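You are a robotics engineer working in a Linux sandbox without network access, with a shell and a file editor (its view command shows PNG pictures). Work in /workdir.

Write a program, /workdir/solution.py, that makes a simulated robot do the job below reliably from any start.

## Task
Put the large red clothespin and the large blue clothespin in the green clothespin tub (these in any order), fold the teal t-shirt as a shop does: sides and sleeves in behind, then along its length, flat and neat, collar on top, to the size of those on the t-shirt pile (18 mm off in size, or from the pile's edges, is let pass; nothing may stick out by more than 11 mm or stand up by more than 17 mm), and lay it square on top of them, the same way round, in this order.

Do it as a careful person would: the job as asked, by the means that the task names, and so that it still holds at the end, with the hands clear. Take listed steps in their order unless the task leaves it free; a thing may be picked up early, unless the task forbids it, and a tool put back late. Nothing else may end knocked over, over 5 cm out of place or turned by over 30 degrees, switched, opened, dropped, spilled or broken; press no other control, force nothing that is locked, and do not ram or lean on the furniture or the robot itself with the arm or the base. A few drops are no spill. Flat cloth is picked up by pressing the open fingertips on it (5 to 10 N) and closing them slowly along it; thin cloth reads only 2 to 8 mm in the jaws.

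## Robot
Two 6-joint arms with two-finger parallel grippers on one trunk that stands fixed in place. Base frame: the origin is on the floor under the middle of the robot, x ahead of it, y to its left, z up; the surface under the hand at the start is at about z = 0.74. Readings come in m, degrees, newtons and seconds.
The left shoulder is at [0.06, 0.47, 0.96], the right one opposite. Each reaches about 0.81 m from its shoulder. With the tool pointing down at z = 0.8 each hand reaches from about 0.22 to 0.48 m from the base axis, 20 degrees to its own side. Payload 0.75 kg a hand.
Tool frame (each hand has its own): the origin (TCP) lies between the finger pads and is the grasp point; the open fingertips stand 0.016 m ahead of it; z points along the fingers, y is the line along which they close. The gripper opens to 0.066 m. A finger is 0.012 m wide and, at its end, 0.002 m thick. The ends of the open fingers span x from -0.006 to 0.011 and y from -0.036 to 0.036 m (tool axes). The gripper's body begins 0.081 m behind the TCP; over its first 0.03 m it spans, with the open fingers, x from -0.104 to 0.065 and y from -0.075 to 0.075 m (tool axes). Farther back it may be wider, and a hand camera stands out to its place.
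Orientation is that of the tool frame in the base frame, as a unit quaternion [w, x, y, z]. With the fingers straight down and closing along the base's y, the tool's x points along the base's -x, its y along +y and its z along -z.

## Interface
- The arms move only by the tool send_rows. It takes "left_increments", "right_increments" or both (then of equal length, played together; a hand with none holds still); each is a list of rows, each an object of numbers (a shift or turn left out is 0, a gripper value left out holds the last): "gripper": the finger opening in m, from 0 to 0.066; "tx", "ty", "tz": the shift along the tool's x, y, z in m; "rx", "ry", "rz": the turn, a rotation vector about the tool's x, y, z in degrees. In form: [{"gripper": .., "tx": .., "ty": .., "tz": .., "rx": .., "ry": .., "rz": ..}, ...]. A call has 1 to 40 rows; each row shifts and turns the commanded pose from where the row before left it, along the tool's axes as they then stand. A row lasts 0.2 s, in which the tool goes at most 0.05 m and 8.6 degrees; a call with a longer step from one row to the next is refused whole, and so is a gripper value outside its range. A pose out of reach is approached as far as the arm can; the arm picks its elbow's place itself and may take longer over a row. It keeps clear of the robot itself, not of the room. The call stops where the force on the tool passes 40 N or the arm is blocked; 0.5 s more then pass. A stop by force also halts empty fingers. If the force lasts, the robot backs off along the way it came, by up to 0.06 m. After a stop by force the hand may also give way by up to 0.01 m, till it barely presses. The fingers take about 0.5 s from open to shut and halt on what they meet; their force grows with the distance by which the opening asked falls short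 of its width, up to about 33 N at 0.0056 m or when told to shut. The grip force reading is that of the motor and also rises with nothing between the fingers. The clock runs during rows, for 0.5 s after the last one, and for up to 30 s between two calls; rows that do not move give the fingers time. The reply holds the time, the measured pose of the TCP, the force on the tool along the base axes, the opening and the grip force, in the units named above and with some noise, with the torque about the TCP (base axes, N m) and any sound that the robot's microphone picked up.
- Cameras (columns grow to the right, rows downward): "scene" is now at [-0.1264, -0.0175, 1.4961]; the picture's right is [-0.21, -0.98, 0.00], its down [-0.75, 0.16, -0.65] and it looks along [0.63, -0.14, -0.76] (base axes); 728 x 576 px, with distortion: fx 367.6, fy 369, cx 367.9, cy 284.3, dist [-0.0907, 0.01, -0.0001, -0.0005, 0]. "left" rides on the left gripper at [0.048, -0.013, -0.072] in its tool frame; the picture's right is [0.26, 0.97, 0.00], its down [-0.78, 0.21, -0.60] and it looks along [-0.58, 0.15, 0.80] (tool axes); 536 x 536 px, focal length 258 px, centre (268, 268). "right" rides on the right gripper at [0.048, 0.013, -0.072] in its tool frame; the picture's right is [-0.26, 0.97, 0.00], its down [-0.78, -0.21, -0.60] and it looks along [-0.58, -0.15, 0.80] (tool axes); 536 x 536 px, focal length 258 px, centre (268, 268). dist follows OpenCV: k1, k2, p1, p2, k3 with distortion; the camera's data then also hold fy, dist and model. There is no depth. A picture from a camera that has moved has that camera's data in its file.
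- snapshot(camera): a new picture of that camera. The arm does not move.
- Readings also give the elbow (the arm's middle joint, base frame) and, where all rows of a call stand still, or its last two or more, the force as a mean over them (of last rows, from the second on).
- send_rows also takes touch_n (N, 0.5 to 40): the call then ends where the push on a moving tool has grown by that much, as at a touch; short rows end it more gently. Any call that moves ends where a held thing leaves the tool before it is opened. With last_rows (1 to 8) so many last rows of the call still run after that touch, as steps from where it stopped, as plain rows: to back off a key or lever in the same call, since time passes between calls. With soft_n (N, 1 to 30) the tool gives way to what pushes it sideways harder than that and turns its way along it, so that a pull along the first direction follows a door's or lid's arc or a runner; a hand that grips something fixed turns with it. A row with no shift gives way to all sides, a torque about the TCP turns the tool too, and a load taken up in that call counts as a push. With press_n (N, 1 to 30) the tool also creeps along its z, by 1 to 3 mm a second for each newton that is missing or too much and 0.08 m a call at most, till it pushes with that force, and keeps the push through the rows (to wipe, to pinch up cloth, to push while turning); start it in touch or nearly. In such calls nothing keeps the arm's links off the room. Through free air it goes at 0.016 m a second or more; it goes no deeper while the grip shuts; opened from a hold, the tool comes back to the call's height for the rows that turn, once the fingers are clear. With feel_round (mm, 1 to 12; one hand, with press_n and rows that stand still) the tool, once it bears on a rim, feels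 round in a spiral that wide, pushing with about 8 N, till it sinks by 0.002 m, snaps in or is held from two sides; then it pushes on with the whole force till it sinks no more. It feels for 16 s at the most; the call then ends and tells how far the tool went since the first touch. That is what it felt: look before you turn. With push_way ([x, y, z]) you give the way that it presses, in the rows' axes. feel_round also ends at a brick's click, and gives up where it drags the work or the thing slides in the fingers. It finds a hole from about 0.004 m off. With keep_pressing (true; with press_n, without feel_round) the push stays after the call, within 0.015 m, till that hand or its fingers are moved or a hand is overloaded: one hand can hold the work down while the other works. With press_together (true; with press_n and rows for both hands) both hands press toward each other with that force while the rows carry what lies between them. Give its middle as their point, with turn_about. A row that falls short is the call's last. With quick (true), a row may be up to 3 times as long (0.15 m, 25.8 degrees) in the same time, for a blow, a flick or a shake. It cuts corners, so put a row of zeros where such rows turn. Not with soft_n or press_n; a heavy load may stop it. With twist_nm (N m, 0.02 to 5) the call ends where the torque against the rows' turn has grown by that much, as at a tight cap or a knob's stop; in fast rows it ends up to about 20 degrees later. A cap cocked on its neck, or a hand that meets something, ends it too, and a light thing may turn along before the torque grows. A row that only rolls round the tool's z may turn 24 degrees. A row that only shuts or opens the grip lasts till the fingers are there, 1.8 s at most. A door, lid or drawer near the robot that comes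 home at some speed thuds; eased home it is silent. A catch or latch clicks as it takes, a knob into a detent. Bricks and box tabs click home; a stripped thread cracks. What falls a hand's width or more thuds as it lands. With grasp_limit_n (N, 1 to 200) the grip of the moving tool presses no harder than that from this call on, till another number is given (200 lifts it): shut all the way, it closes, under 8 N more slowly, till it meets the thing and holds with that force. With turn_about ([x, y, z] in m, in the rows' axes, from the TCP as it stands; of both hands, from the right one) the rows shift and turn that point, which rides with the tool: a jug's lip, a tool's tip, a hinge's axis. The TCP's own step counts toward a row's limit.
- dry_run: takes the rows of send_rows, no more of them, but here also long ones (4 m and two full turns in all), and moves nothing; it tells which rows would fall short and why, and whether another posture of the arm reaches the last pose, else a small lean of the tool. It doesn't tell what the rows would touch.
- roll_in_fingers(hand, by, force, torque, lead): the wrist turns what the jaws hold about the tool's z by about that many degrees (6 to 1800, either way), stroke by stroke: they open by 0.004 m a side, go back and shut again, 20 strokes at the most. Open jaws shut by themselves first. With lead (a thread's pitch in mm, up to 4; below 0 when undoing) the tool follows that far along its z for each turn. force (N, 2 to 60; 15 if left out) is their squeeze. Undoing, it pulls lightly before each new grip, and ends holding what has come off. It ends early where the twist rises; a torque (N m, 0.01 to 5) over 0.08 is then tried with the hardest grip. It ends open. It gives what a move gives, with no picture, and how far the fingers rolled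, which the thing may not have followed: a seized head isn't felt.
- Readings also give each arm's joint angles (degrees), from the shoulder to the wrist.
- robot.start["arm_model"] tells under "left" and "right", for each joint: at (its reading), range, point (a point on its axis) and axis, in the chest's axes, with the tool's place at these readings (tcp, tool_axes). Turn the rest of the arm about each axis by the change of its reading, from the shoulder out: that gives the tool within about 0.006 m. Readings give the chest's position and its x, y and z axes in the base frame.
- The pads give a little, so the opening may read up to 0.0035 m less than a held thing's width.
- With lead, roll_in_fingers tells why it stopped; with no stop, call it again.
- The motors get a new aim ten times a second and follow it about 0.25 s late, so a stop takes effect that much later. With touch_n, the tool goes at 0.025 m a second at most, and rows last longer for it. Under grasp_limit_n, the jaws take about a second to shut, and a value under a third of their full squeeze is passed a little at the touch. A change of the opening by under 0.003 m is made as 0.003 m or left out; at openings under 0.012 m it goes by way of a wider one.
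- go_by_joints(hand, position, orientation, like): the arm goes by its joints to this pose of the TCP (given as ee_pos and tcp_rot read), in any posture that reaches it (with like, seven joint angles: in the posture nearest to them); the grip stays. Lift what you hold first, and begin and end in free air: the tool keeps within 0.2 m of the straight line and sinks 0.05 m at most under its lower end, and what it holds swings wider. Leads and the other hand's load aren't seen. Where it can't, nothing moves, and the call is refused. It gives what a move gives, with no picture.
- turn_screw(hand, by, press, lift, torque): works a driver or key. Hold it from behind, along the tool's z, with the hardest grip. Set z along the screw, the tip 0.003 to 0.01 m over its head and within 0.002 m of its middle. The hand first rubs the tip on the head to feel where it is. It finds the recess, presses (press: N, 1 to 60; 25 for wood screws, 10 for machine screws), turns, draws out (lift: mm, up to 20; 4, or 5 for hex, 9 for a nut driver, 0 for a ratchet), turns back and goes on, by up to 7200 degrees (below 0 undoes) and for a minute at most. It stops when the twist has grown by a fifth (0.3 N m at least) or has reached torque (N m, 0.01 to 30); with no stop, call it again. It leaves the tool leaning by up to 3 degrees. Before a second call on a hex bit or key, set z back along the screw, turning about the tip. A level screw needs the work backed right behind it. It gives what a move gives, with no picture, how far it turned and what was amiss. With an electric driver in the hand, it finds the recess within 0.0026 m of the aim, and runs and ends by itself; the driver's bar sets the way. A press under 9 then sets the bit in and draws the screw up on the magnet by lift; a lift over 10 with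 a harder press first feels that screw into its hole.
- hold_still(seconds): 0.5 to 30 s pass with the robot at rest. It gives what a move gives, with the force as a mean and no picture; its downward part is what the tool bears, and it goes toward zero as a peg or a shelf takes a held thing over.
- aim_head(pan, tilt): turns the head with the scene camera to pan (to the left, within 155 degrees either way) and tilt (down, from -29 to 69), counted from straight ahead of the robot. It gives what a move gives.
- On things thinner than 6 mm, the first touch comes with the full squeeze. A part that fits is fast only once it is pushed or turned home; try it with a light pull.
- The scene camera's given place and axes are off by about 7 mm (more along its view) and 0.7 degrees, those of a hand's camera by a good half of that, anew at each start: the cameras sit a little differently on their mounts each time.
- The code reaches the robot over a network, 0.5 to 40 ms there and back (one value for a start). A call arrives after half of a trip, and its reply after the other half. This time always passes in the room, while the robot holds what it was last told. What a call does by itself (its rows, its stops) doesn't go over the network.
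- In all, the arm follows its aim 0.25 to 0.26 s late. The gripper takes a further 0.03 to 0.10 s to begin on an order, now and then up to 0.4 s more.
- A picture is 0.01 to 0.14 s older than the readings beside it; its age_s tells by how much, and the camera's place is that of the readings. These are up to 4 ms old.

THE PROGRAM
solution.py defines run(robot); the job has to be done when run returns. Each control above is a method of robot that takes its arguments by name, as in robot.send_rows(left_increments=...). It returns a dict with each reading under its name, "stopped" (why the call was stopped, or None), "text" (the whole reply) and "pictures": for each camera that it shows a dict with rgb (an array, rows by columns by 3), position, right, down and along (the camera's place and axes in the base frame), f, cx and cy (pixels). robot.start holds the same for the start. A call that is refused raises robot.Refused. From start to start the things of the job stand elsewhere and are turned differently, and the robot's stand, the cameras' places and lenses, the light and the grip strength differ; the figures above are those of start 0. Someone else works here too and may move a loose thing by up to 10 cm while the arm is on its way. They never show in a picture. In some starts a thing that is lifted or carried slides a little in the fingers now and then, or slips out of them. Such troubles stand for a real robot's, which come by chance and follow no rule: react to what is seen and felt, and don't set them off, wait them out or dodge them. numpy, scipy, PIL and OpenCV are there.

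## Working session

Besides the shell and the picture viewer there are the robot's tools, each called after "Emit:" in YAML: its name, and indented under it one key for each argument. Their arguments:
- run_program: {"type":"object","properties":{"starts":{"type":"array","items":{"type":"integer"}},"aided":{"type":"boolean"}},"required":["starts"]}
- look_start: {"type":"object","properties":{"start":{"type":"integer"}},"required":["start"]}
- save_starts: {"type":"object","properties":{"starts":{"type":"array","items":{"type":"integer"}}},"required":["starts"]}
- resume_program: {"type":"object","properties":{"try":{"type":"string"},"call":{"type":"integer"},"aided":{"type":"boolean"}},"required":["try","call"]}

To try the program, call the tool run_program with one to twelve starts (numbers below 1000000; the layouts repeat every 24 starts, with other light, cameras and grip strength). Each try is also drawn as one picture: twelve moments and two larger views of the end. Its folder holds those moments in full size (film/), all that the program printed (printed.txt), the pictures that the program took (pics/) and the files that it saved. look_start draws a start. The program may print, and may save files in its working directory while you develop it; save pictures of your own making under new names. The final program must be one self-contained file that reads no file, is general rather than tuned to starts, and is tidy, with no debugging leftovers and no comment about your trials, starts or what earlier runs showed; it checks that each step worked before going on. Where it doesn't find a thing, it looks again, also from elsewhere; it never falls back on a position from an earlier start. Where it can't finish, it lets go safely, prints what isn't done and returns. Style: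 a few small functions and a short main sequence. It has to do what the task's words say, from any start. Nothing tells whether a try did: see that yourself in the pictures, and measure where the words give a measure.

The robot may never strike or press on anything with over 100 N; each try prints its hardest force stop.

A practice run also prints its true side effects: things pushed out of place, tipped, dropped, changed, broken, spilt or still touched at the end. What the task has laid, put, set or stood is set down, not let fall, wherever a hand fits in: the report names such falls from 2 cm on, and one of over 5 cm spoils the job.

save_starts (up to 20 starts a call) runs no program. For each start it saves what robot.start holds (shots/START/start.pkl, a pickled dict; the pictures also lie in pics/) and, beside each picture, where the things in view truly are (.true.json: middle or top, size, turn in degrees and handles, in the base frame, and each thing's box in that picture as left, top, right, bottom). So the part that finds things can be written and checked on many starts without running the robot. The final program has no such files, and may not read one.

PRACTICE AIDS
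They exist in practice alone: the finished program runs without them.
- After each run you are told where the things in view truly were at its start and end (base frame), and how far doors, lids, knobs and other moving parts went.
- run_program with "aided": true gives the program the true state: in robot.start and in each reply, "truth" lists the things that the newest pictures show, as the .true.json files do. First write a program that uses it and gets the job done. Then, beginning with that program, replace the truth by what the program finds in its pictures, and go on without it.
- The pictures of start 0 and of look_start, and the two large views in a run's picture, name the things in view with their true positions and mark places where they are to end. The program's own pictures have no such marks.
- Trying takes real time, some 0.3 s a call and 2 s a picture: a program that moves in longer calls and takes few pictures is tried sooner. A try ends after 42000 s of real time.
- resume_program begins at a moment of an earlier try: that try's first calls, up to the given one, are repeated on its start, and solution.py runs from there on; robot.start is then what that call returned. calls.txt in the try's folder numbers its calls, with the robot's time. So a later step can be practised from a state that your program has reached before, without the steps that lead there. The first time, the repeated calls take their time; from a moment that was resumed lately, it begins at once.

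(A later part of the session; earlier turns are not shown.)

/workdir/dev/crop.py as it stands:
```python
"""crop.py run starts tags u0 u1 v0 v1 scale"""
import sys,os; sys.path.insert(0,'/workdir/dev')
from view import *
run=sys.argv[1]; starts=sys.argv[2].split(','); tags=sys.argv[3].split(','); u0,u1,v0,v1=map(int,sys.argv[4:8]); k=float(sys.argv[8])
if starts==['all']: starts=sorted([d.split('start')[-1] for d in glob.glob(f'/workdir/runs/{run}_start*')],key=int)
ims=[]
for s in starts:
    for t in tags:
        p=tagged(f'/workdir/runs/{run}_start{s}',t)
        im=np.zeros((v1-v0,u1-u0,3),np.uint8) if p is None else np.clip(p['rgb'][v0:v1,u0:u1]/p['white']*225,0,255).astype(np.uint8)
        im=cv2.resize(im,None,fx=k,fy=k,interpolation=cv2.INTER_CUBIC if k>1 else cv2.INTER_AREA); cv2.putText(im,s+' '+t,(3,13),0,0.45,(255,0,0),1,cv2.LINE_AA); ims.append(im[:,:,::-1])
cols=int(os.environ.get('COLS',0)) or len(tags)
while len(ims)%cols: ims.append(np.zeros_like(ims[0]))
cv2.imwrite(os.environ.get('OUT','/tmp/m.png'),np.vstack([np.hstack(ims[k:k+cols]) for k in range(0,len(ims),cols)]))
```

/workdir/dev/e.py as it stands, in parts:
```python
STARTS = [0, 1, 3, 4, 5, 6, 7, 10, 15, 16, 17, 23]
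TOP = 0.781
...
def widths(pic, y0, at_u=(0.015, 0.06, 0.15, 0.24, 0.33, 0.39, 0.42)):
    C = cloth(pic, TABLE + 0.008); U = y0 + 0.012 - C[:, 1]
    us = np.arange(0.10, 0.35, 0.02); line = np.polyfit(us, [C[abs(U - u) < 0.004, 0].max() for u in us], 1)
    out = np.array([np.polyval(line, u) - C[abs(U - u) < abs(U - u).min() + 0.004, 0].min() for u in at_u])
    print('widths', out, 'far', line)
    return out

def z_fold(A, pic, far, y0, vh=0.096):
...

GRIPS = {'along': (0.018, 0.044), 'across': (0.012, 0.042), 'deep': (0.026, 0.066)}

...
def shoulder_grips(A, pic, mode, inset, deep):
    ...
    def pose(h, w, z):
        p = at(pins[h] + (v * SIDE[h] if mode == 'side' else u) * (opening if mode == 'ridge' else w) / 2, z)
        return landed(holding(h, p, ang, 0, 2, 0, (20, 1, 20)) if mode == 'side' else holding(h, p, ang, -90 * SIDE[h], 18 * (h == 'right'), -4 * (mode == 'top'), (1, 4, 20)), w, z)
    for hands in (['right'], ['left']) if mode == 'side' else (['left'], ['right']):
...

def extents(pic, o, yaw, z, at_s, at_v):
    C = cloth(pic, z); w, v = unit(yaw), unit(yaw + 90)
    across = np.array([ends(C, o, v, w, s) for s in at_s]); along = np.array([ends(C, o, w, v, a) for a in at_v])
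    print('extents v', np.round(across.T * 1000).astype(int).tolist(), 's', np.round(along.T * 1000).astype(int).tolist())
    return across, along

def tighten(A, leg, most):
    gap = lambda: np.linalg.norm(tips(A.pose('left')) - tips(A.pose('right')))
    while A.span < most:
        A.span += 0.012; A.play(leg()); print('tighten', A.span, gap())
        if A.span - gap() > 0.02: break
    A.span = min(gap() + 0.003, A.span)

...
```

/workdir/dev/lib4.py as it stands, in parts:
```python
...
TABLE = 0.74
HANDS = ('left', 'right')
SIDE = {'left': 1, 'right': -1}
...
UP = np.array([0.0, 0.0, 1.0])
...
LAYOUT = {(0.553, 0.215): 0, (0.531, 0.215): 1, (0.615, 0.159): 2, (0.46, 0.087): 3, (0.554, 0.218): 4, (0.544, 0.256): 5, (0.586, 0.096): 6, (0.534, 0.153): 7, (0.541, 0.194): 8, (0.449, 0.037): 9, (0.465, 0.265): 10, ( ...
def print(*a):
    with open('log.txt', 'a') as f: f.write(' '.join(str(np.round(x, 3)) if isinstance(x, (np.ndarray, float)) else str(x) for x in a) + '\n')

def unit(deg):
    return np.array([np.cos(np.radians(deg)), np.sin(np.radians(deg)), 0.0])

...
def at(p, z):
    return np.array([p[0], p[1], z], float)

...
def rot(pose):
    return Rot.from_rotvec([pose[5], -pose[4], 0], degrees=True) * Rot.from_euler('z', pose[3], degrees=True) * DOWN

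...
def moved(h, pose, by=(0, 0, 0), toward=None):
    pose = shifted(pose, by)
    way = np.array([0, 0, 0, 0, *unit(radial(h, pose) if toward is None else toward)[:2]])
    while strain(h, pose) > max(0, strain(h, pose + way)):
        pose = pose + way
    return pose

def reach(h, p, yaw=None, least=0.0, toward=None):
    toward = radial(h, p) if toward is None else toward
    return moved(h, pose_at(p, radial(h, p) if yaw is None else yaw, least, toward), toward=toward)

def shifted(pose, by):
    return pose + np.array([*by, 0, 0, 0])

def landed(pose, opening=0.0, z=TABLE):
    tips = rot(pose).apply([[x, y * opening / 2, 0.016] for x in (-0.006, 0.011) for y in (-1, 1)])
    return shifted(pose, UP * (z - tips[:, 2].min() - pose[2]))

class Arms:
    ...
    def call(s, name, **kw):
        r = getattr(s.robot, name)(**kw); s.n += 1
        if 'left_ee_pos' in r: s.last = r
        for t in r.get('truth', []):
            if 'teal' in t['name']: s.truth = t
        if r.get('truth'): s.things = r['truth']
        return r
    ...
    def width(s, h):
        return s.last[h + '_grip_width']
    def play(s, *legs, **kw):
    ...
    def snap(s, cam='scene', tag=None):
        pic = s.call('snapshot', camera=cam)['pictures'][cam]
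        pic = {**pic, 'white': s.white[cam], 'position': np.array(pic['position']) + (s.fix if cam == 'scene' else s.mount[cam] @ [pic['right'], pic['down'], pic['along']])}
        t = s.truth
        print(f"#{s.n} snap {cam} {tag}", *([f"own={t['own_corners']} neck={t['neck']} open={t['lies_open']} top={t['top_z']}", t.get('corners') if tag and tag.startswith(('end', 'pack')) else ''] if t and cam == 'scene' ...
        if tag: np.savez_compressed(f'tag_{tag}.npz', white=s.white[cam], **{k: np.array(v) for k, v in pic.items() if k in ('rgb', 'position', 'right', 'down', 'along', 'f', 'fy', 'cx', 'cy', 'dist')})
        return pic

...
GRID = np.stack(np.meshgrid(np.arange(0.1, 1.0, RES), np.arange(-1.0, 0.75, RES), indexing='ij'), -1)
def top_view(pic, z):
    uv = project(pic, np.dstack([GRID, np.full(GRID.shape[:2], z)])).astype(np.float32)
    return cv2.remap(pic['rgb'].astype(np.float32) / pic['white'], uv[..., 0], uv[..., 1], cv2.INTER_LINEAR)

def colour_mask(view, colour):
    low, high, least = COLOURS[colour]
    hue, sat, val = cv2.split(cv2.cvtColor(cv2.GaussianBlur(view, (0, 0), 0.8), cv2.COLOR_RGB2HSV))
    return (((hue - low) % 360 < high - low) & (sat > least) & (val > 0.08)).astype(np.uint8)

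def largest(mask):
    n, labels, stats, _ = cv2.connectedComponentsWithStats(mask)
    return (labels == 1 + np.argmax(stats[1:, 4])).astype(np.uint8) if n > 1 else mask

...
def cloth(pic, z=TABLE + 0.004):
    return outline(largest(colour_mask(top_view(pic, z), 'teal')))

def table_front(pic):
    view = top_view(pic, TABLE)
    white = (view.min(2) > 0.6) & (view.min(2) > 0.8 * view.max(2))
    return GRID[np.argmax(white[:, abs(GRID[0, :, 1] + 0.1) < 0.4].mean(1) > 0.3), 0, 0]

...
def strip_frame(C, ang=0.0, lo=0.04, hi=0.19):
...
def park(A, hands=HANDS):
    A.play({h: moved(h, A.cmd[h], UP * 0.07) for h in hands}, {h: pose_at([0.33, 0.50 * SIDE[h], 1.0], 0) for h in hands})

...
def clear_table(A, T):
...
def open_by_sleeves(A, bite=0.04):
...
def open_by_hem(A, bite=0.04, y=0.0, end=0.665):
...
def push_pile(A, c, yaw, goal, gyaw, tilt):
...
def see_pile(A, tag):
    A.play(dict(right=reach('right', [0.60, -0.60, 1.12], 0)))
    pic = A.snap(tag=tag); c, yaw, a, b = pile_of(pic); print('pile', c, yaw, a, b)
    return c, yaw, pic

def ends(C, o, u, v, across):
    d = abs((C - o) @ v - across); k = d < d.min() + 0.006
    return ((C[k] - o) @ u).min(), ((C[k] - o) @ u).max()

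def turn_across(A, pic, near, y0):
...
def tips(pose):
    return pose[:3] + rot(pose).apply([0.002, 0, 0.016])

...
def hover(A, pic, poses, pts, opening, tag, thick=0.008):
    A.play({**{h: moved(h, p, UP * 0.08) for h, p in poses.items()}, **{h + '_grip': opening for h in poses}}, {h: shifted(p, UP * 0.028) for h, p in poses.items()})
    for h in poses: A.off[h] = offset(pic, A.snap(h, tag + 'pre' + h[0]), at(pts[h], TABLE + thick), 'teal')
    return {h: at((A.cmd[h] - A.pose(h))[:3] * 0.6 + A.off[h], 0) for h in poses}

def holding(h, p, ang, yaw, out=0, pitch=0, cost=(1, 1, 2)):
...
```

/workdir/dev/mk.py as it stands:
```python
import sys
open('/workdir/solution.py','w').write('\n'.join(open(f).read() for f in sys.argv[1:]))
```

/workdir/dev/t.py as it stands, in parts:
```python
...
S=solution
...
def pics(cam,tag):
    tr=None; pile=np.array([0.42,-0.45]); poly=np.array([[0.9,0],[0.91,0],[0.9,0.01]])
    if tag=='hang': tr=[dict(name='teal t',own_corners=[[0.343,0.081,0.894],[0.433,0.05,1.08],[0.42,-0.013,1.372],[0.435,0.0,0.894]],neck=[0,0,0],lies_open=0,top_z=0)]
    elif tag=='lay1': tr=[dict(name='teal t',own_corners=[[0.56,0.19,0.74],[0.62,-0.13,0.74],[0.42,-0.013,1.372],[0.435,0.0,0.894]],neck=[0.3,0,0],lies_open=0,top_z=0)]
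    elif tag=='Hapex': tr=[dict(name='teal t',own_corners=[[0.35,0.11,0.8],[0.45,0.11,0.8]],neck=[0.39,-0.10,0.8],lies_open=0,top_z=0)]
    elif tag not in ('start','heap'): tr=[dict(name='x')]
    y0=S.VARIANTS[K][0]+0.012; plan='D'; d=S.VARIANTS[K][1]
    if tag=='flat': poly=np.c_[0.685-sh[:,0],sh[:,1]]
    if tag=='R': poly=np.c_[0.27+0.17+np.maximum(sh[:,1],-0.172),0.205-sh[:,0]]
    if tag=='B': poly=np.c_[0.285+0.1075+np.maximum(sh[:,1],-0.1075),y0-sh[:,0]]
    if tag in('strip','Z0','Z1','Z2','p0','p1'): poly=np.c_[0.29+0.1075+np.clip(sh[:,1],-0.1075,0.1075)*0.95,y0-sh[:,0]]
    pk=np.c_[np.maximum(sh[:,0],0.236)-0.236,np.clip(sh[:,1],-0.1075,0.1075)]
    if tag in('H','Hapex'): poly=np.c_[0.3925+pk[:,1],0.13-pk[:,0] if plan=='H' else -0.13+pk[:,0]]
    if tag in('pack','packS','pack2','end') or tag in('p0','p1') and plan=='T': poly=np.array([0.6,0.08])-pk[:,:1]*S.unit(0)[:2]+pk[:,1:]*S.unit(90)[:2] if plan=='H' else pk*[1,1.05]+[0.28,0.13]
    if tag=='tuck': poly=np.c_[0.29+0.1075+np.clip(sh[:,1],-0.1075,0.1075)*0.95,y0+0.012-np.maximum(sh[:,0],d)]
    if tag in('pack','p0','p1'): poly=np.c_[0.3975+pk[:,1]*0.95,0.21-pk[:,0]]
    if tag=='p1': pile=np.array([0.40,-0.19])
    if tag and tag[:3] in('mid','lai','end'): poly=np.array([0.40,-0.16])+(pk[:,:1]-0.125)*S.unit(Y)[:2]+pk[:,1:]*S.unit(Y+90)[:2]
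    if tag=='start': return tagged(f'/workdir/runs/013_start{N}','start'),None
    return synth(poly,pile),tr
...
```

View /tmp/a.png

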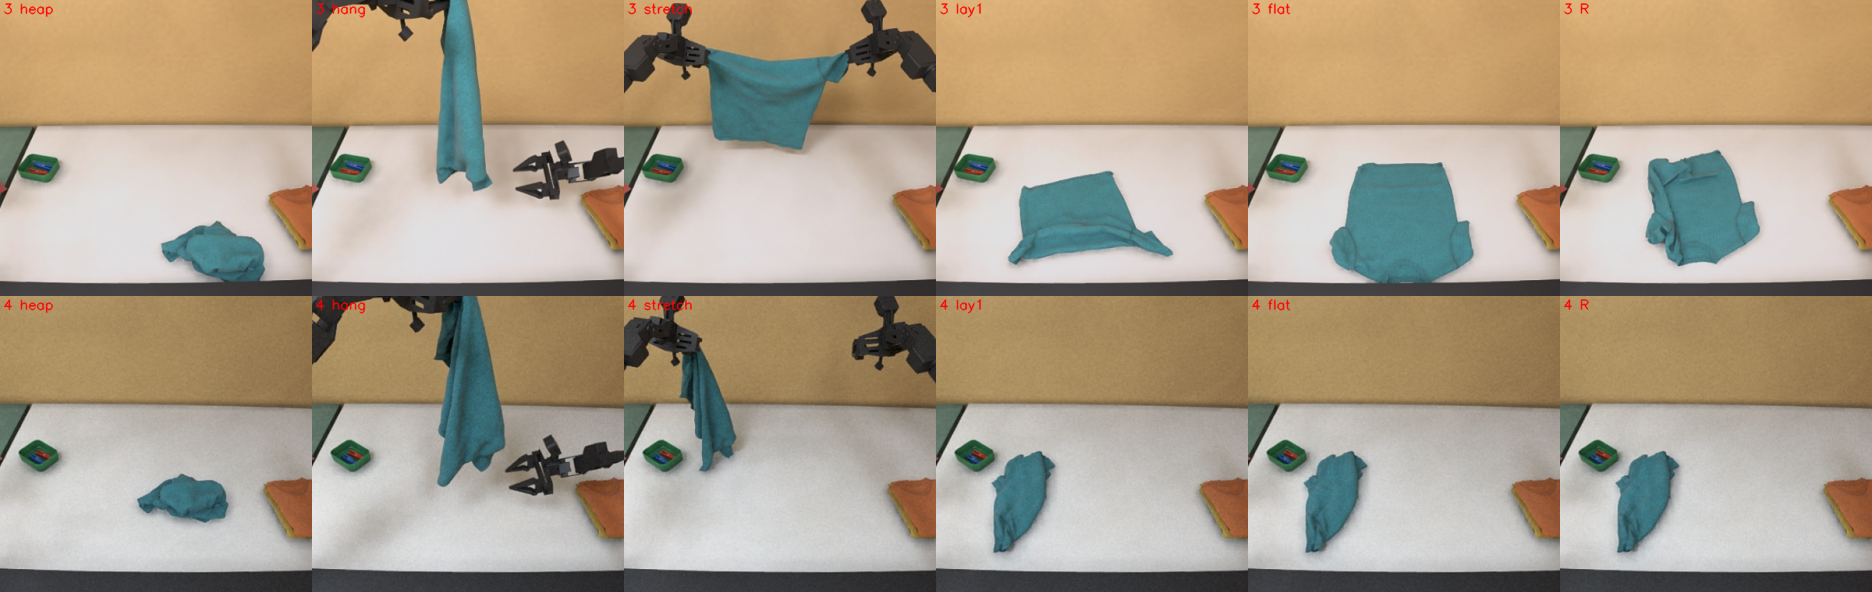

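View /tmp/b.png

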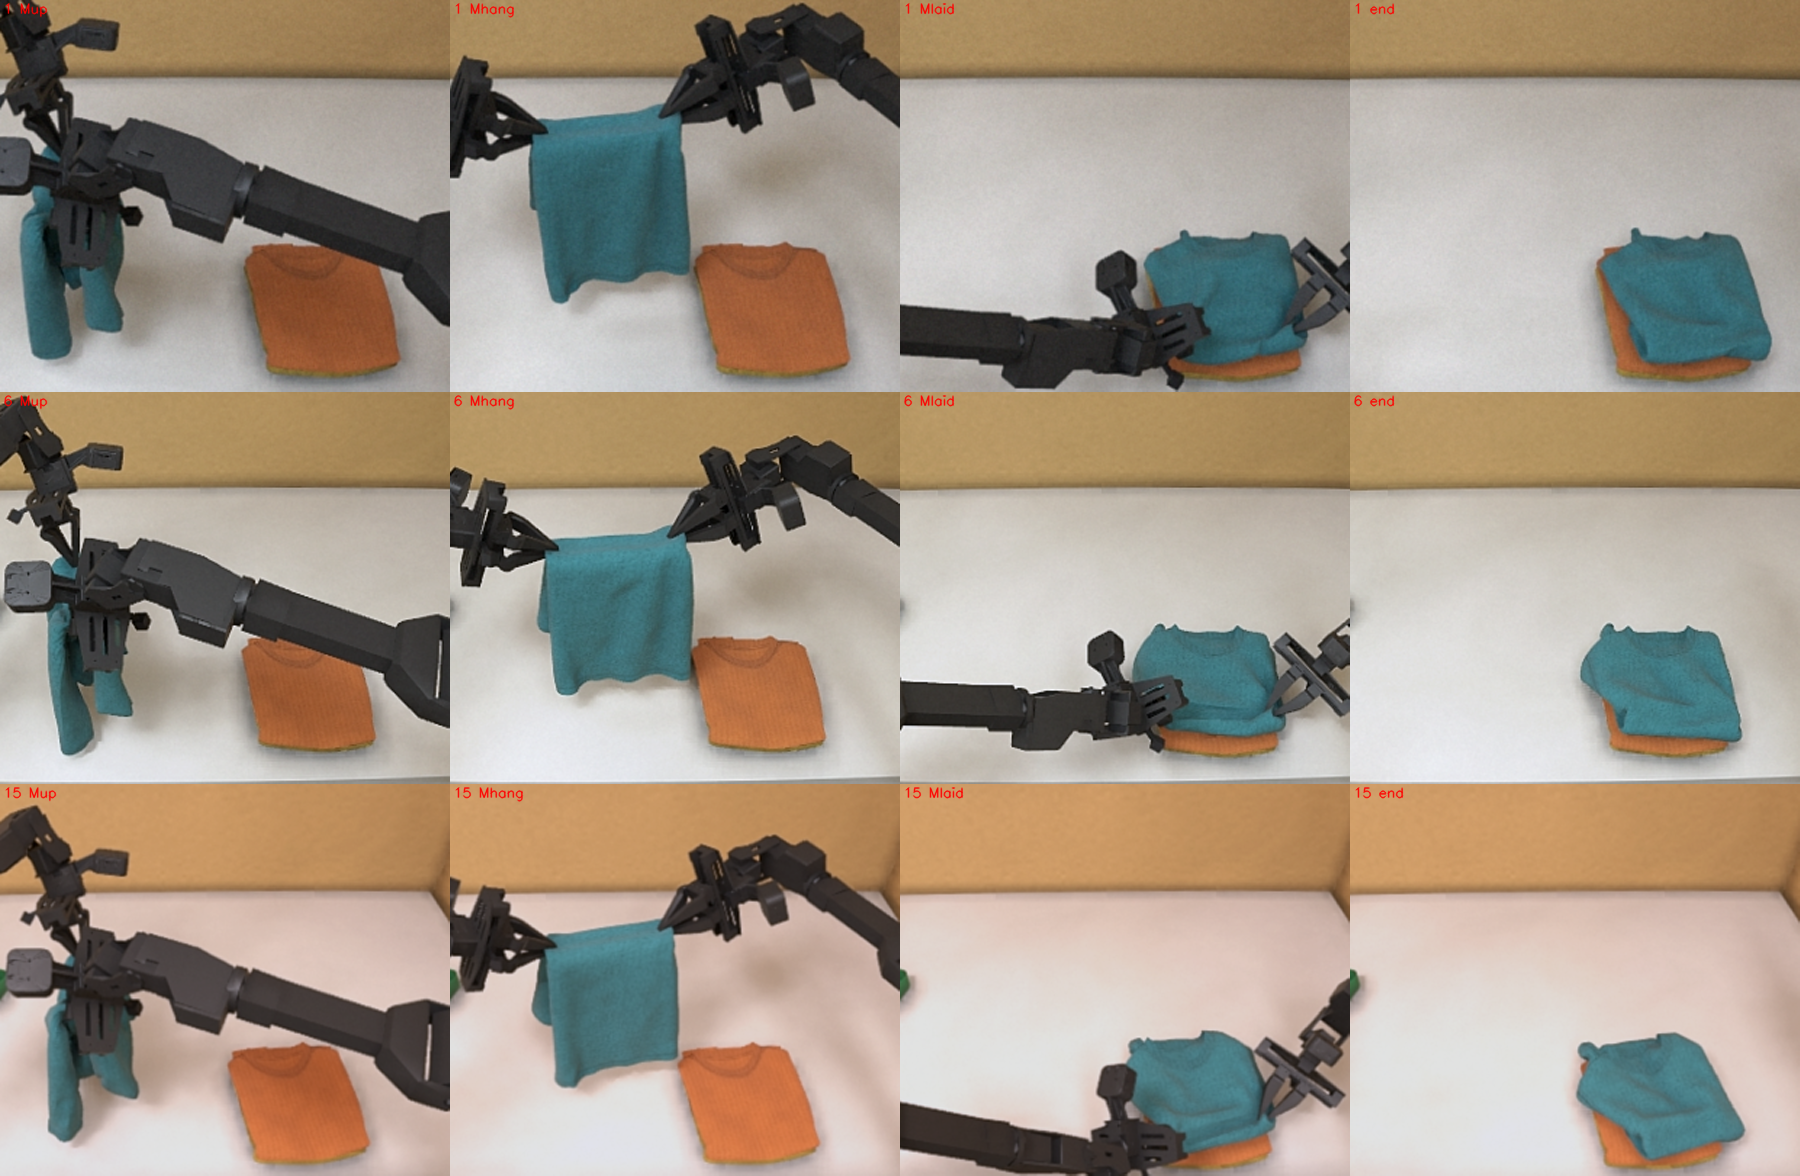

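```bash
cd /workdir; grep -n -E "!!|pinched|half|frame|snap" runs/019_start4/log.txt | sed -n 1,32p | cut -c1-190; echo; grep -n -B4 -A3 -E "pinched None \[0.025" runs/019_start4/log.txt | sed -n 1,12p | cut -c1-170; echo ==3; grep -n -A22 "^frame" runs/019_start3/log.txt | cut -c1-170;  OUT=/tmp/a.png COLS=6 python3 dev/crop.py 019 3,4 heap,hang,stretch,lay1,flat,R 170 570 60 440 0.78
```

```text
5:#3 snap scene start own=[[0.484, -0.146, 0.743], [0.422, -0.149, 0.741], [0.45, 0.035, 0.741], [0.532, -0.168, 0.745]] neck=[0.538, -0.137, 0.742] open=0.22 top=0.819 
14:#11 snap scene heap own=[[0.484, -0.146, 0.743], [0.422, -0.149, 0.741], [0.45, 0.035, 0.741], [0.532, -0.168, 0.745]] neck=[0.538, -0.137, 0.742] open=0.22 top=0.819 
17:pinched None [0.0045]
20:#15 snap scene hang own=[[0.369, 0.05, 0.935], [0.46, 0.009, 1.115], [0.423, 0.011, 1.366], [0.432, -0.06, 0.957]] neck=[0.511, 0.035, 1.184] open=0.11 top=1.404 
21:#16 snap right hangb
24:#19 snap scene hang own=[[0.366, 0.061, 0.937], [0.455, 0.014, 1.113], [0.423, 0.011, 1.366], [0.42, -0.049, 0.958]] neck=[0.512, 0.043, 1.186] open=0.11 top=1.404 
25:#20 snap right hangb
28:#23 snap scene hang own=[[0.363, 0.064, 0.937], [0.454, 0.014, 1.113], [0.423, 0.01, 1.366], [0.416, -0.046, 0.958]] neck=[0.513, 0.041, 1.186] open=0.1 top=1.404 
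29:#24 snap right hangb
35:#28 snap scene stretch own=[[0.61, 0.279, 0.742], [0.714, 0.27, 0.899], [0.683, 0.245, 1.149], [0.694, 0.178, 0.741]] neck=[0.732, 0.308, 0.956] open=0.09 top=1.188 
42:#32 snap scene lay1 own=[[0.565, 0.278, 0.741], [0.547, 0.322, 0.755], [0.284, 0.27, 0.741], [0.663, 0.167, 0.741]] neck=[0.546, 0.282, 0.772] open=0.31 top=0.792 
45:   !! right hand out of reach, approached as far as the arm can: row 17 (row 17: joint 2 at its end (1 is at the shoulder); short by 0.036 m and 4.0 degrees
48:   !! right hand out of reach, approached as far as the arm can: row 1 (row 1: joint 2 at its end (1 is at the shoulder); short by 0.035 m and 3.0 degrees)
51:   !! right hand out of reach, approached as far as the arm can: row 1 (row 1: joint 2 at its end (1 is at the shoulder); short by 0.037 m and 3.0 degrees)
54:   !! right hand out of reach, approached as far as the arm can: row 1 (row 1: joint 2 at its end (1 is at the shoulder); short by 0.012 m and 1.0 degrees)
57:   !! right hand out of reach, approached as far as the arm can: row 1 (row 1: joint 2 at its end (1 is at the shoulder); short by 0.04 m and 3.0 degrees)
60:   !! right hand out of reach, approached as far as the arm can: row 1 (row 1: joint 2 at its end (1 is at the shoulder); short by 0.04 m and 3.0 degrees)
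61:pinched None [0.025, 0.0254]
66:#41 snap scene None own=[[0.565, 0.278, 0.741], [0.547, 0.321, 0.755], [0.284, 0.27, 0.741], [0.663, 0.167, 0.741]] neck=[0.546, 0.282, 0.772] open=0.31 top=0.792 
69:   !! right hand out of reach, approached as far as the arm can: row 17 (row 17: joint 2 at its end (1 is at the shoulder); short by 0.032 m and 4.0 degrees
72:   !! right hand out of reach, approached as far as the arm can: row 1 (row 1: joint 2 at its end (1 is at the shoulder); short by 0.036 m and 3.0 degrees)
75:   !! right hand out of reach, approached as far as the arm can: row 1 (row 1: joint 2 at its end (1 is at the shoulder); short by 0.036 m and 3.0 degrees)
78:   !! right hand out of reach, approached as far as the arm can: row 1 (row 1: joint 2 at its end (1 is at the shoulder); short by 0.014 m and 1.0 degrees)
81:   !! right hand out of reach, approached as far as the arm can: row 1 (row 1: joint 2 at its end (1 is at the shoulder); short by 0.04 m and 3.0 degrees)
84:   !! right hand out of reach, approached as far as the arm can: row 1 (row 1: joint 2 at its end (1 is at the shoulder); short by 0.039 m and 3.0 degrees)
85:pinched None [0.025, 0.0235]
90:#50 snap scene None own=[[0.565, 0.278, 0.741], [0.547, 0.321, 0.755], [0.284, 0.27, 0.741], [0.663, 0.167, 0.741]] neck=[0.546, 0.282, 0.772] open=0.31 top=0.792 
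91:half 0.012
96:   !! right hand out of reach, approached as far as the arm can: row 4 (row 4: the arm would meet the other arm; short by 0.007 m and 1.0 degrees)
99:   !! left hand out of reach, approached as far as the arm can: row 1 (row 1: the arm would meet the other arm; short by 0.031 m and 1.0 degrees) | right ha
104:#56 snap scene flat own=[[0.565, 0.278, 0.741], [0.547, 0.321, 0.755], [0.284, 0.27, 0.741], [0.663, 0.167, 0.741]] neck=[0.546, 0.282, 0.772] open=0.31 top=0.792 
105:frame [ 0.688  0.21  -0.   ] 170.009 0.086 0.414

57-   !! right hand out of reach, approached as far as the arm can: row 1 (row 1: joint 2 at its end (1 is at the shoulder); short by 0.04 m and 3.0 degrees)
58-#38 t=76.7 r=683 l [0.544 0.316 0.779] [-17   0   0] err=[-6  6 33] F=[-10.1, 3.2, 3.0] w=0.025
59-#38 t=76.7 r=683 r [0.518 0.158 0.849] [49 39 58] err=[ -30 -116  105] F=[0.3, -1.6, 2.4] w=0.0254
60-   !! right hand out of reach, approached as far as the arm can: row 1 (row 1: joint 2 at its end (1 is at the shoulder); short by 0.04 m and 3.0 degrees)
61:pinched None [0.025, 0.0254]
62-#39 t=77.6 r=693 l [0.544 0.316 0.779] [-17   0   0] err=[ 0  0 -3] F=[-7.9, 3.0, 0.2] w=0.0299
63-#39 t=77.6 r=693 r [0.516 0.159 0.848] [49 38 58] err=[-2  1 -4] F=[-0.9, -1.1, 1.2] w=0.0285
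64-#40 t=81.8 r=702 l [0.334 0.498 0.996] [-1  0  0] err=[ 4 -2 -4] F=[6.5, -0.3, 1.8] w=0.0299
--
81-   !! right hand out of reach, approached as far as the arm can: row 1 (row 1: joint 2 at its end (1 is at the shoulder); short by 0.04 m and 3.0 degrees)
82-#47 t=90.9 r=715 l [0.545 0.314 0.781] [-18   0   0] err=[-6  6 35] F=[-9.3, 2.8, 2.0] w=0.025
83-#47 t=90.9 r=715 r [0.514 0.16  0.849] [49 38 59] err=[ -34 -113  105] F=[-3.3, 0.1, 5.1] w=0.0235
==3
51:frame [ 0.682  0.007 -0.   ] 180.268 0.172 0.464
52-#32 t=78.0 r=653 l [0.646 0.166 0.767] [-27  21 -11] err=[ -7   1 -12] F=[-14.2, 7.5, 3.7] w=0.0393
53-#32 t=78.0 r=653 r [0.289 0.145 0.781] [69  8 20] err=[ 1 -1  2] F=[-3.9, -11.4, 2.6] w=0.0393
54-#33 snap left None
55-offset 1 -2 0.93
56-#34 snap right None
57-offset -8 4 0.987
58-#35 t=80.5 r=687 l [0.659 0.152 0.759] [-28  24 -13] err=[  1 -10   9] F=[5.9, -3.8, 11.1] w=0.0049
59-#35 t=80.5 r=687 r [0.284 0.156 0.762] [70  9 22] err=[ 5  6 13] F=[0.4, 1.8, 6.8] w=0.0027
60-pinched None [0.0049, 0.0027]
61-#36 t=83.1 r=725 l [0.634 0.189 0.96 ] [-17  25 -13] err=[355  -1 192] F=[-0.3, 0.0, 0.1] w=0.0025
62-#36 t=83.1 r=725 r [0.315 0.054 0.976] [81  8 16] err=[ 24 232 208] F=[-3.7, -6.6, -2.4] w=0.0
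63-   !! stopped in row 7 (right hand): the held thing left the tool; the commanded pose is now the measured one
64-#37 t=84.1 r=734 l [0.633 0.19  0.959] [-17  24 -12] err=[-1  1 -3] F=[-7.4, 3.1, -3.0] w=0.0302
65-#37 t=84.1 r=734 r [0.316 0.053 0.978] [81  8 16] err=[ 0  0 -1] F=[-3.9, -8.5, -2.7] w=0.0301
66-#38 t=87.6 r=742 l [0.331 0.496 0.999] [ 0  1 -1] err=[ 1 -4 -1] F=[6.2, 0.6, 1.6] w=0.0302
67-#38 t=87.6 r=742 r [ 0.329 -0.497  0.994] [0 0 2] err=[-1  3 -6] F=[-1.1, 1.0, 1.5] w=0.0301
68-#39 snap scene R own=[[0.751, -0.022, 0.752], [0.705, 0.228, 0.742], [0.343, 0.196, 0.741], [0.429, -0.1, 0.741]] neck=[0.28, 0.053, 0.742] open=0.74 top=0.805 
69-collar [ 0.614 -0.069  0.   ] [ 0.492 -0.126  0.   ] 0.134 -0.034
70-#40 t=91.9 r=747 l [0.602 0.223 0.782] [-74   2  -1] err=[2 1 5] F=[-17.2, 7.4, 1.5] w=0.0423
71-#40 t=91.9 r=747 r [ 0.652 -0.044  0.787] [104  49  35] err=[ 0  1 -1] F=[-11.1, -4.6, 5.4] w=0.0421
72-#41 snap left Z0prel
73-offset 3 -1 0.925
```

View /tmp/a.png

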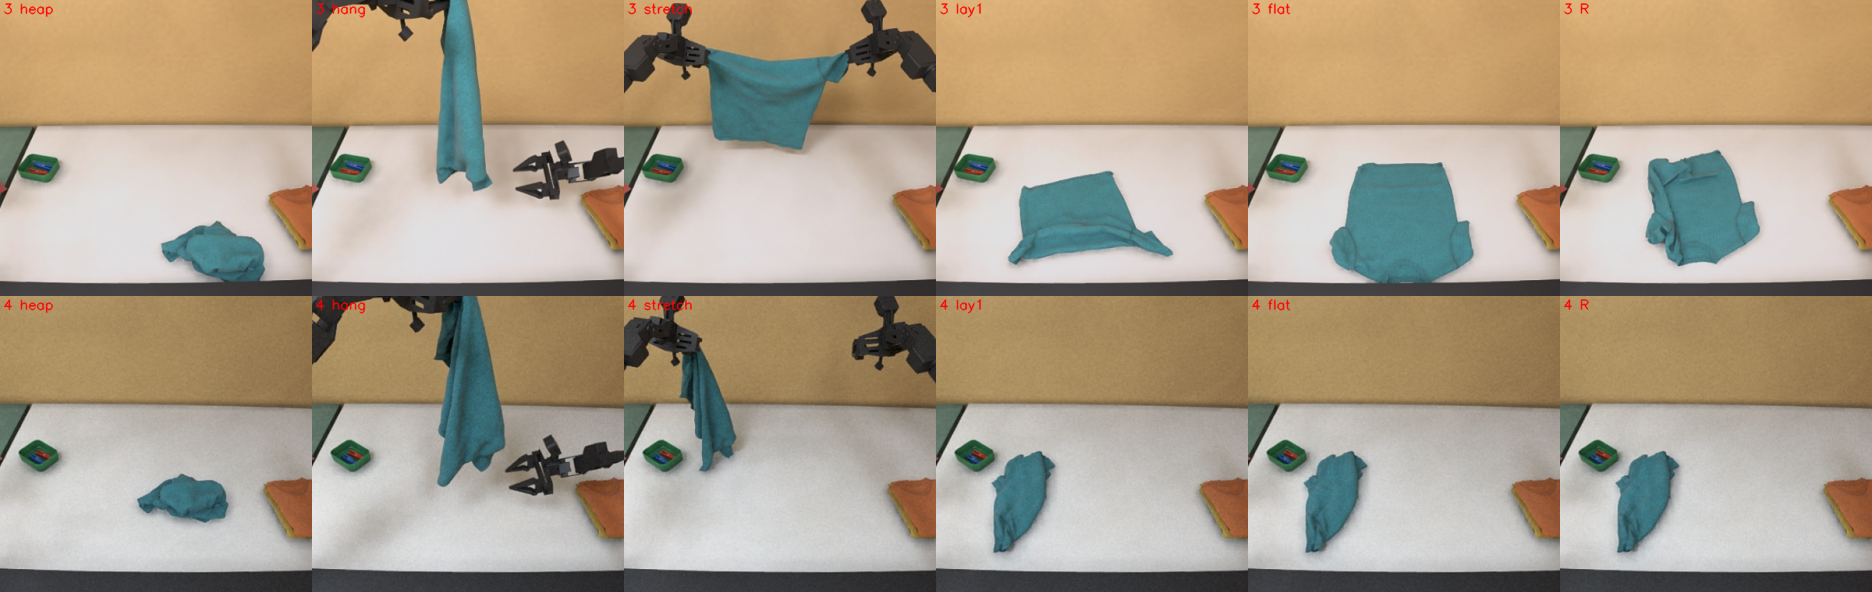

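```bash
cd /workdir; cp dev/e.py dev/e019.py; python3 - <<'EOF'
src=open('dev/e019.py').read()
head=src[:src.index("GRIPS = {")]
head=head.replace("""    us = np.arange(0.10, 0.35, 0.02); line""","""    if np.ptp(U) < 0.45 or U.min() > 0.05: return None
    us = np.arange(0.10, 0.35, 0.02); line""")
ext=src[src.index("def extents("):src.index("def tighten(")]
new='''
def nip(A, h, pose, opening, press=0.010):
    down = lambda w, depth: {h: landed(pose, w, TABLE - depth), h + '_grip': w}
    A.play(down(opening, -0.016), {**down(opening, press - 0.003), 'step': 0.015}, {**down(0.014, press + 0.003), 'rows': 3}, down(0.0, press))
    return A.width(h)

def take_middle(A, pic, upper, inset, opening, sweep):
    C = cloth(pic, TABLE + 0.008); o, ang, half, length = strip_frame(C, -90, 0.08, 0.36); print('strip', o, ang, half, length)
    u, v = unit(ang), unit(ang + 90); along = length - upper
    edge = {h: o + u * along + v * e for h, e in zip(HANDS[::-1], ends(C, o, v, u, along))}; print('edges', edge)
    held, insets = {}, {}
    for h in ('right', 'left'):
        s = SIDE[h]
        if sweep and h == 'right':
            pose = lambda w, z: landed(holding(h, at(edge[h] + v * (0.042 - w / 2), z), ang, 180, 2, 0, (20, 1, 20)), w, z)
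            fix = hover(A, pic, {h: pose(0.066, TABLE)}, edge, 0.066, 'M')[h]
            at_ = lambda w, z, **k: {h: shifted(pose(w, z), fix), h + '_grip': w, **k}
            A.play(at_(0.066, TABLE + 0.015), at_(0.066, TABLE - 0.006, step=0.012))
            fix = fix + UP * np.clip(float(A.pose(h)[2] - A.cmd[h][2]) - 0.008, -0.004, 0.008)
            A.play(*[at_(w, TABLE - 0.008, rows=2) for w in (0.05, 0.03, 0.014)], at_(0.0, TABLE - 0.010)); insets[h] = 0.042
            print('nip', h, 'sweep', A.width(h)); A.snap(h, 'Mr0'); held[h] = tips(A.cmd[h])
            A.play({h: holding(h, at(held[h], TABLE + 0.010), ang, 180, 25, 0, (2, 1, 4))})
            continue
        pose = lambda d: landed(holding(h, at(edge[h] - v * s * d, TABLE - 0.004), ang, -90 * s, 12 if s > 0 else 10, 0, (1, 3.5, 1.2)), opening)
        fix = hover(A, pic, {h: pose(inset)}, edge, opening, 'M')[h]
        for k, d in enumerate((inset, inset + 0.006, inset - 0.003)):
            P = shifted(pose(d), fix); w = nip(A, h, P, min(opening + 0.006 * k, 0.066), 0.010 + 0.002 * k)
            print('nip', h, d, w, P); A.snap(h, f'M{h[0]}{k}'); insets[h] = d
            if 0.0063 < w < 0.013 or k == 2: break
            A.play({h + '_grip': 0.03, h: shifted(A.cmd[h], UP * 0.008), 'rows': 2}, {h: shifted(P, UP * 0.03), h + '_grip': opening})
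        held[h] = tips(A.cmd[h])
        if h == 'right': A.play({h: holding(h, at(held[h], TABLE + 0.006), ang, 90, 32, 0, (2, 1, 2))})
    print('pinched M', [A.width(h) for h in HANDS])
    return held, ang, insets

PATHS = {'L': ((0.255, 0.235, 0), (0.235, 0.20, 5), (0.17, 0.145, 15), (0.09, 0.08, 28), (0.03, 0.035, 35)),
         'arc': ((0.26, 0.228, 0), (0.195, 0.20, 12), (0.115, 0.15, 25), (0.05, 0.09, 35), (0.018, 0.04, 35))}

def lay_middle(A, held, ang, insets, c, yaw, sweep, path, lays, slack):
    m = (held['left'] + held['right']) / 2; A.span = (held['left'] - held['right']) @ unit(ang + 90)
    w, v = unit(yaw), unit(yaw + 90); o = c - w * L / 2; print('span', A.span, insets)
    yaws = {'left': -90, 'right': 180 if sweep else 90}; outs = {'left': 15, 'right': 60 if sweep else 30}
    def carry(p, z, to, pitch, step=0.03):
        return {**{h: holding(h, at(p, z) + unit(to + 90) * s * A.span / 2, to, yaws[h], outs[h] - 15 * (h == 'right' and sweep and z < 0.83), pitch) for h, s in SIDE.items()}, 'step': step}
    side = (insets['right'] - insets['left']) / 2
    leg = lambda s, h, pitch, step=0.022, dv=0: carry(o + w * s + v * (side + dv), TOP + h, yaw, pitch, step)
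    A.play(carry(m, 0.82, ang, 0, 0.02), carry(m, 1.02, ang, 0), dict(rows=1))
    gap = lambda: np.linalg.norm(tips(A.pose('left')) - tips(A.pose('right')))
    print('gap', A.span, gap()); A.snap(tag='Mup')
    A.play(carry([0.44, 0.05], 1.05, -40, 0), carry([0.46, 0.0], 1.055, yaw - 10, 0))
    most = A.span + 0.02
    while A.span < most:
        A.span += 0.008; A.play(carry([0.46, 0.0], 1.055, yaw - 10, 0)); print('tighten', A.span, gap())
        if A.span - gap() > 0.016: break
    A.span = min(gap() + 0.003, A.span) - slack; A.snap(tag='Mhang')
    dv = ds = 0
    for k in range(lays):
        way = [leg(s + ds, h, pitch, dv=dv * (0.5 + s * 2)) for s, h, pitch in PATHS[path]]
        A.play(leg(PATHS[path][0][0] + ds, 0.272, 0, 0.03, dv), dict(rows=3)); A.snap(tag=f'over{k}')
        A.play(*way, leg(0.008 + ds, 0.018, 35, 0.015, dv * 0.5))
        across, along = extents(A.snap(tag=f'laid{k}'), o, yaw, TOP + 0.015, (0.10, 0.14, 0.17, 0.19), (-0.09, -0.055, 0, 0.055, 0.09))
        if k + 1 < lays:
            dv -= np.clip(across[1:3].mean(), -0.025, 0.025); ds -= np.clip(along[[1, 3], 1].mean() - 0.242, -0.02, 0.02) * 0.7; print('correct', dv, ds)
            A.play(*[{**g, 'step': 0.035} for g in way[-2::-2]])
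    back = lambda h, d: moved(h, A.cmd[h], -rot(A.cmd[h]).apply(UP) * d + UP * d * 0.2)
    A.play({'left_grip': 0.024, 'right_grip': 0.02 if sweep else 0.024, 'rows': 3},
           {'left': back('left', 0.035), 'right': shifted(A.cmd['right'], UP * 0.008 - v * 0.06) if sweep else back('right', 0.035), 'step': 0.014})
    park(A)
    return o

# y0, inset, opening, right hand sweeps, path, lays, slack
VARIANTS = [(0.35, 0.020, 0.044, 0, 'L', 1, 0), (0.35, 0.026, 0.056, 0, 'arc', 2, 0), (0.385, 0.022, 0.05, 1, 'L', 2, 0), (0.335, 0.020, 0.056, 0, 'arc', 1, 0),
            (0.365, 0.022, 0.05, 0, 'L', 2, 0), (0.35, 0.032, 0.056, 0, 'L', 1, 0), (0.385, 0.022, 0.05, 1, 'arc', 1, 0), (0.335, 0.026, 0.044, 0, 'L', 2, 0.01),
            (0.35, 0.020, 0.056, 0, 'arc', 2, 0.01), (0.365, 0.026, 0.056, 0, 'arc', 1, 0), (0.385, 0.028, 0.05, 1, 'L', 1, 0), (0.35, 0.024, 0.05, 0, 'L', 2, 0)]

def run(robot):
    A = Arms(robot); A.off = {}
    T = {t['name']: t for t in robot.start['truth']}
    k = STARTS.index(LAYOUT[tuple(T['peg tub']['top'][:2])])
    y0, inset, opening, sweep, path, lays, slack = VARIANTS[k]; print('variant', VARIANTS[k])
    A.call('aim_head', pan=0, tilt=46)
    park(A)
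    pic = A.snap(tag='start'); view = top_view(pic, 0.752); front = table_front(pic)
    seen = [GRID[largest(colour_mask(view, c) * (GRID[..., 1] < 0.42) * (GRID[..., 1] > -0.1)) > 0].mean(0) for c in ('red', 'blue')]
    A.fix = at(np.mean([T[f'large {c} clothespin']['centre'][:2] for c in ('red', 'blue')], 0) - np.mean(seen, 0), 0); print('fix', A.fix, 'front', front)
    near = max(0.285, front + A.fix[0] + 0.025)
    clear_table(A, T); park(A, ['left'])
    open_by_sleeves(A)
    pic = open_by_hem(A)
    pic = turn_across(A, pic, near, 0.19)
    pic = z_fold(A, pic, near + 0.20, y0)
    C = cloth(pic)
    if np.ptp(C[:, 0]) > 0.29: return
    c, yaw, pic = see_pile(A, 'p0')
    for i in range(3):
        goal = np.array([near + 0.12, C[:, 1].min() - 0.122, 0])
        if abs(c[1] - goal[1]) < 0.012: break
        push_pile(A, c, yaw, goal, 14, 15)
        c, yaw, pic = see_pile(A, 'p1')
    held, ang, insets = take_middle(A, pic, 0.247, inset, opening, sweep)
    if min(A.width(h) for h in HANDS) < 0.001: return
    o = lay_middle(A, held, ang, insets, c, yaw, sweep, path, lays, slack)
    extents(A.snap(tag='end'), o, yaw, TOP + 0.015, (0.02, 0.05, 0.10, 0.14, 0.17, 0.19), (-0.09, -0.055, 0, 0.055, 0.09))
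    A.play(dict(right=reach('right', at(c - unit(yaw) * 0.10, 0.95), yaw), right_grip=0.066)); A.snap('right', 'endr')
'''
open('dev/e.py','w').write(head+ext+new)
t=open('dev/t.py').read()
t=t.replace("d=S.VARIANTS[K][1]","d=0.1")
t=t.replace("    if tag in('pack','p0','p1'): poly=np.c_[0.3975+pk[:,1]*0.95,0.21-pk[:,0]]\n","")
t=t.replace("pile=np.array([0.40,-0.19])","pile=np.array([0.405,y0-0.48-0.122])")
t=t.replace("poly=np.array([0.40,-0.16])","poly=np.array([0.405,y0-0.48-0.122])")
open('dev/t.py','w').write(t)
EOF
python3 dev/mk.py dev/lib4.py dev/e.py; mkdir -p /tmp/w; cd /tmp/w; rm -f log.txt; python3 /workdir/dev/t.py 0 2 3 4 2>&1 | awk '{k=$1" "$2; c[k]++; if (c[k]<=5 || $1 ~ /^[0-9]/) print; if ($1 ~ /^[0-9]/) delete c}'; grep -E "^nip" log.txt | cut -c1-140
```

```text
PLATE left [ 0.269 -0.164  0.82 ]
PLATE left [ 0.259 -0.167  0.811]
PLATE left [ 0.259 -0.167  0.811]
PLATE left [ 0.259 -0.167  0.811]
PLATE left [ 0.259 -0.167  0.811]
0 167.1
PLATE left [ 0.281 -0.131  0.829]
PLATE left [ 0.276 -0.132  0.825]
PLATE left [ 0.27  -0.134  0.82 ]
PLATE left [ 0.265 -0.135  0.816]
PLATE left [ 0.26  -0.136  0.812]
WRIST right [ 0.41  -0.271  0.877] [   9.   60. -172.] t 155.5
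WRIST right [ 0.428 -0.268  0.893] [  16.   66. -177.] t 155.5
WRIST right [ 0.446 -0.265  0.909] [ 23.  73. 180.] t 155.5
WRIST right [ 0.465 -0.262  0.925] [ 29.  80. 179.] t 155.5
WRIST right [ 0.483 -0.259  0.941] [ 36.  88. 180.] t 155.5
2 174.7
PLATE left [ 0.268 -0.178  0.833]
PLATE left [ 0.264 -0.179  0.822]
PLATE left [ 0.259 -0.18   0.811]
PLATE left [ 0.259 -0.18   0.811]
PLATE left [ 0.259 -0.18   0.811]
3 167.5
PLATE left [ 0.281 -0.149  0.829]
PLATE left [ 0.27  -0.152  0.82 ]
PLATE left [ 0.26  -0.154  0.812]
PLATE left [ 0.276 -0.162  0.812]
PLATE left [ 0.276 -0.162  0.812]
4 175.2
nip right 0.02 0.004 [ 0.307  0.134  0.761 13.23  25.725 12.463]
nip right 0.026 0.004 [ 0.312  0.134  0.761 18.895 28.281 13.011]
nip right 0.017 0.004 [ 0.304  0.134  0.76  18.979 25.437 12.051]
nip left 0.02 0.004 [ 4.75000e-01  1.36000e-01  7.58000e-01 -1.80273e+02 -1.20000e+01
nip left 0.026 0.004 [ 4.69000e-01  1.36000e-01  7.58000e-01 -1.80273e+02 -1.20000e+01
nip left 0.017 0.004 [ 4.78000e-01  1.36000e-01  7.58000e-01 -1.80273e+02 -1.20000e+01
nip right sweep 0.004
nip left 0.022 0.004 [ 4.73000e-01  1.70000e-01  7.58000e-01 -1.80382e+02 -1.20000e+01
nip left 0.028 0.004 [ 4.67000e-01  1.70000e-01  7.58000e-01 -1.80382e+02 -1.20000e+01
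nip left 0.019 0.004 [ 4.76000e-01  1.70000e-01  7.58000e-01 -1.80382e+02 -1.20000e+01
nip right 0.02 0.004 [ 0.306  0.119  0.761  8.939 27.149  7.431]
nip right 0.026 0.004 [ 0.313  0.119  0.761 14.022 23.482  9.057]
nip right 0.017 0.004 [ 0.303  0.119  0.761  8.939 27.149  7.431]
nip left 0.02 0.004 [ 4.75000e-01  1.20000e-01  7.58000e-01 -1.80313e+02 -1.20000e+01
nip left 0.026 0.004 [ 4.69000e-01  1.20000e-01  7.58000e-01 -1.80313e+02 -1.20000e+01
nip left 0.017 0.004 [ 4.78000e-01  1.20000e-01  7.58000e-01 -1.80313e+02 -1.20000e+01
nip right 0.022 0.004 [ 0.307  0.148  0.762 17.566 33.195 17.26 ]
nip right 0.028 0.004 [ 0.312  0.148  0.762 17.389 36.075 18.125]
nip right 0.019 0.004 [ 0.304  0.148  0.762 17.566 33.195 17.26 ]
nip left 0.022 0.004 [ 4.73000e-01  1.51000e-01  7.58000e-01 -1.80425e+02 -1.20000e+01
nip left 0.028 0.004 [ 4.67000e-01  1.51000e-01  7.58000e-01 -1.80425e+02 -1.20000e+01
nip left 0.019 0.004 [ 4.76000e-01  1.51000e-01  7.58000e-01 -1.80425e+02 -1.20000e+01
```

```bash
cd /workdir; python3 - <<'EOF'
s=open('dev/e.py').read()
s=s.replace("z < 0.83), pitch) for","z < 0.83), pitch * (0.55 if s > 0 else 1)) for")
s=s.replace("near + 0.12, C[:, 1]","max(0.415, near + 0.10), C[:, 1]")
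s=s.replace("ang, 180, 2, 0","ang, 0, 2, 0").replace("ang, 180, 25, 0","ang, 0, 25, 0").replace("'right': 180 if sweep","'right': 0 if sweep")
open('dev/e.py','w').write(s)
t=open('dev/t.py').read().replace("np.array([0.405,y0","np.array([0.415,y0"); open('dev/t.py','w').write(t)
EOF
python3 dev/mk.py dev/lib4.py dev/e.py; cd /tmp/w; rm -f log.txt; python3 /workdir/dev/t.py 0 2 3 6 2>&1 | awk '{k=$1" "$2; c[k]++; if (c[k]<=5 || $1 ~ /^[0-9]/) print; if ($1 ~ /^[0-9]/) delete c}'; grep -E -A1 -B2 "snap scene (Mup|Mhang|over0|laid0)" log.txt | grep -E " (l|r) \[" | sed -n 1,14p | cut -c1-90; grep -B3 "nip right sweep" log.txt | cut -c1-90
```

```text
PLATE left [ 0.272 -0.165  0.813]
PLATE left [ 0.272 -0.165  0.813]
PLATE left [ 0.272 -0.165  0.813]
PLATE left [ 0.272 -0.165  0.813]
0 167.1
2 170.9
PLATE left [ 0.273 -0.18   0.813]
PLATE left [ 0.273 -0.18   0.813]
PLATE left [ 0.273 -0.18   0.813]
PLATE left [ 0.273 -0.18   0.813]
3 167.3
6 163.0
#76 t=147.6 r=1 r [0.302 0.131 1.033] [-2 32 24] err=[0 0 0] F=[0.2, 0.8, 0.0] w=0.004
#78 t=150.7 r=1 l [0.452 0.087 1.071] [-85   2 -18] err=[0 0 0] F=[-0.2, -0.3, 0.4] w=0.00
#81 t=152.8 r=1 r [ 0.469 -0.102  1.07 ] [95 -3 30] err=[0 0 0] F=[0.2, 0.8, 0.0] w=0.004
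#83 t=155.5 r=1 l [ 0.511 -0.093  1.063] [-77  28 -54] err=[0 0 0] F=[-0.2, -0.3, 0.4] w=0
#83 t=155.5 r=1 r [ 0.566 -0.297  1.068] [108   0  31] err=[0 0 0] F=[0.2, 0.8, 0.0] w=0.0
#85 t=159.8 r=1 l [ 0.272 -0.165  0.813] [-80  24 -22] err=[0 0 0] F=[-0.2, -0.3, 0.4] w=0
#85 t=159.8 r=1 r [ 0.326 -0.362  0.813] [110   7  33] err=[0 0 0] F=[0.2, 0.8, 0.0] w=0.0
#71 t=142.9 r=1 r [0.326 0.161 1.03 ] [-86  33  34] err=[0 0 0] F=[0.2, 0.8, 0.0] w=0.004
#73 t=146.0 r=1 l [0.454 0.074 1.071] [-85   2 -21] err=[0 0 0] F=[-0.2, -0.3, 0.4] w=0.00
#76 t=148.1 r=1 r [ 0.47  -0.096  1.063] [ 5 -5 60] err=[0 0 0] F=[0.2, 0.8, 0.0] w=0.004
#78 t=150.4 r=1 l [ 0.511 -0.063  1.064] [-84  26 -47] err=[0 0 0] F=[-0.2, -0.3, 0.4] w=0
#78 t=150.4 r=1 r [ 0.566 -0.245  1.06 ] [ 15 -16  61] err=[0 0 0] F=[0.2, 0.8, 0.0] w=0.0
#80 t=154.7 r=1 l [ 0.273 -0.135  0.814] [-78  23 -13] err=[0 0 0] F=[-0.2, -0.3, 0.4] w=0
#80 t=154.7 r=1 r [ 0.32  -0.308  0.809] [30 14 53] err=[0 0 0] F=[0.2, 0.8, 0.0] w=0.004
#56 snap right Mprer
#57 t=123.4 r=1 r [0.3   0.162 0.752] [-91   2  30] err=[0 0 0] F=[0.2, 0.8, 0.0] w=0.066
#58 t=125.3 r=1 r [0.333 0.16  0.742] [-91   2  36] err=[0 0 0] F=[0.2, 0.8, 0.0] w=0.004
nip right sweep 0.004
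--
#56 snap right Mprer
#57 t=123.4 r=1 r [0.3   0.162 0.752] [-91   2  30] err=[0 0 0] F=[0.2, 0.8, 0.0] w=0.066
#58 t=125.3 r=1 r [0.333 0.16  0.742] [-91   2  36] err=[0 0 0] F=[0.2, 0.8, 0.0] w=0.004
nip right sweep 0.004
```

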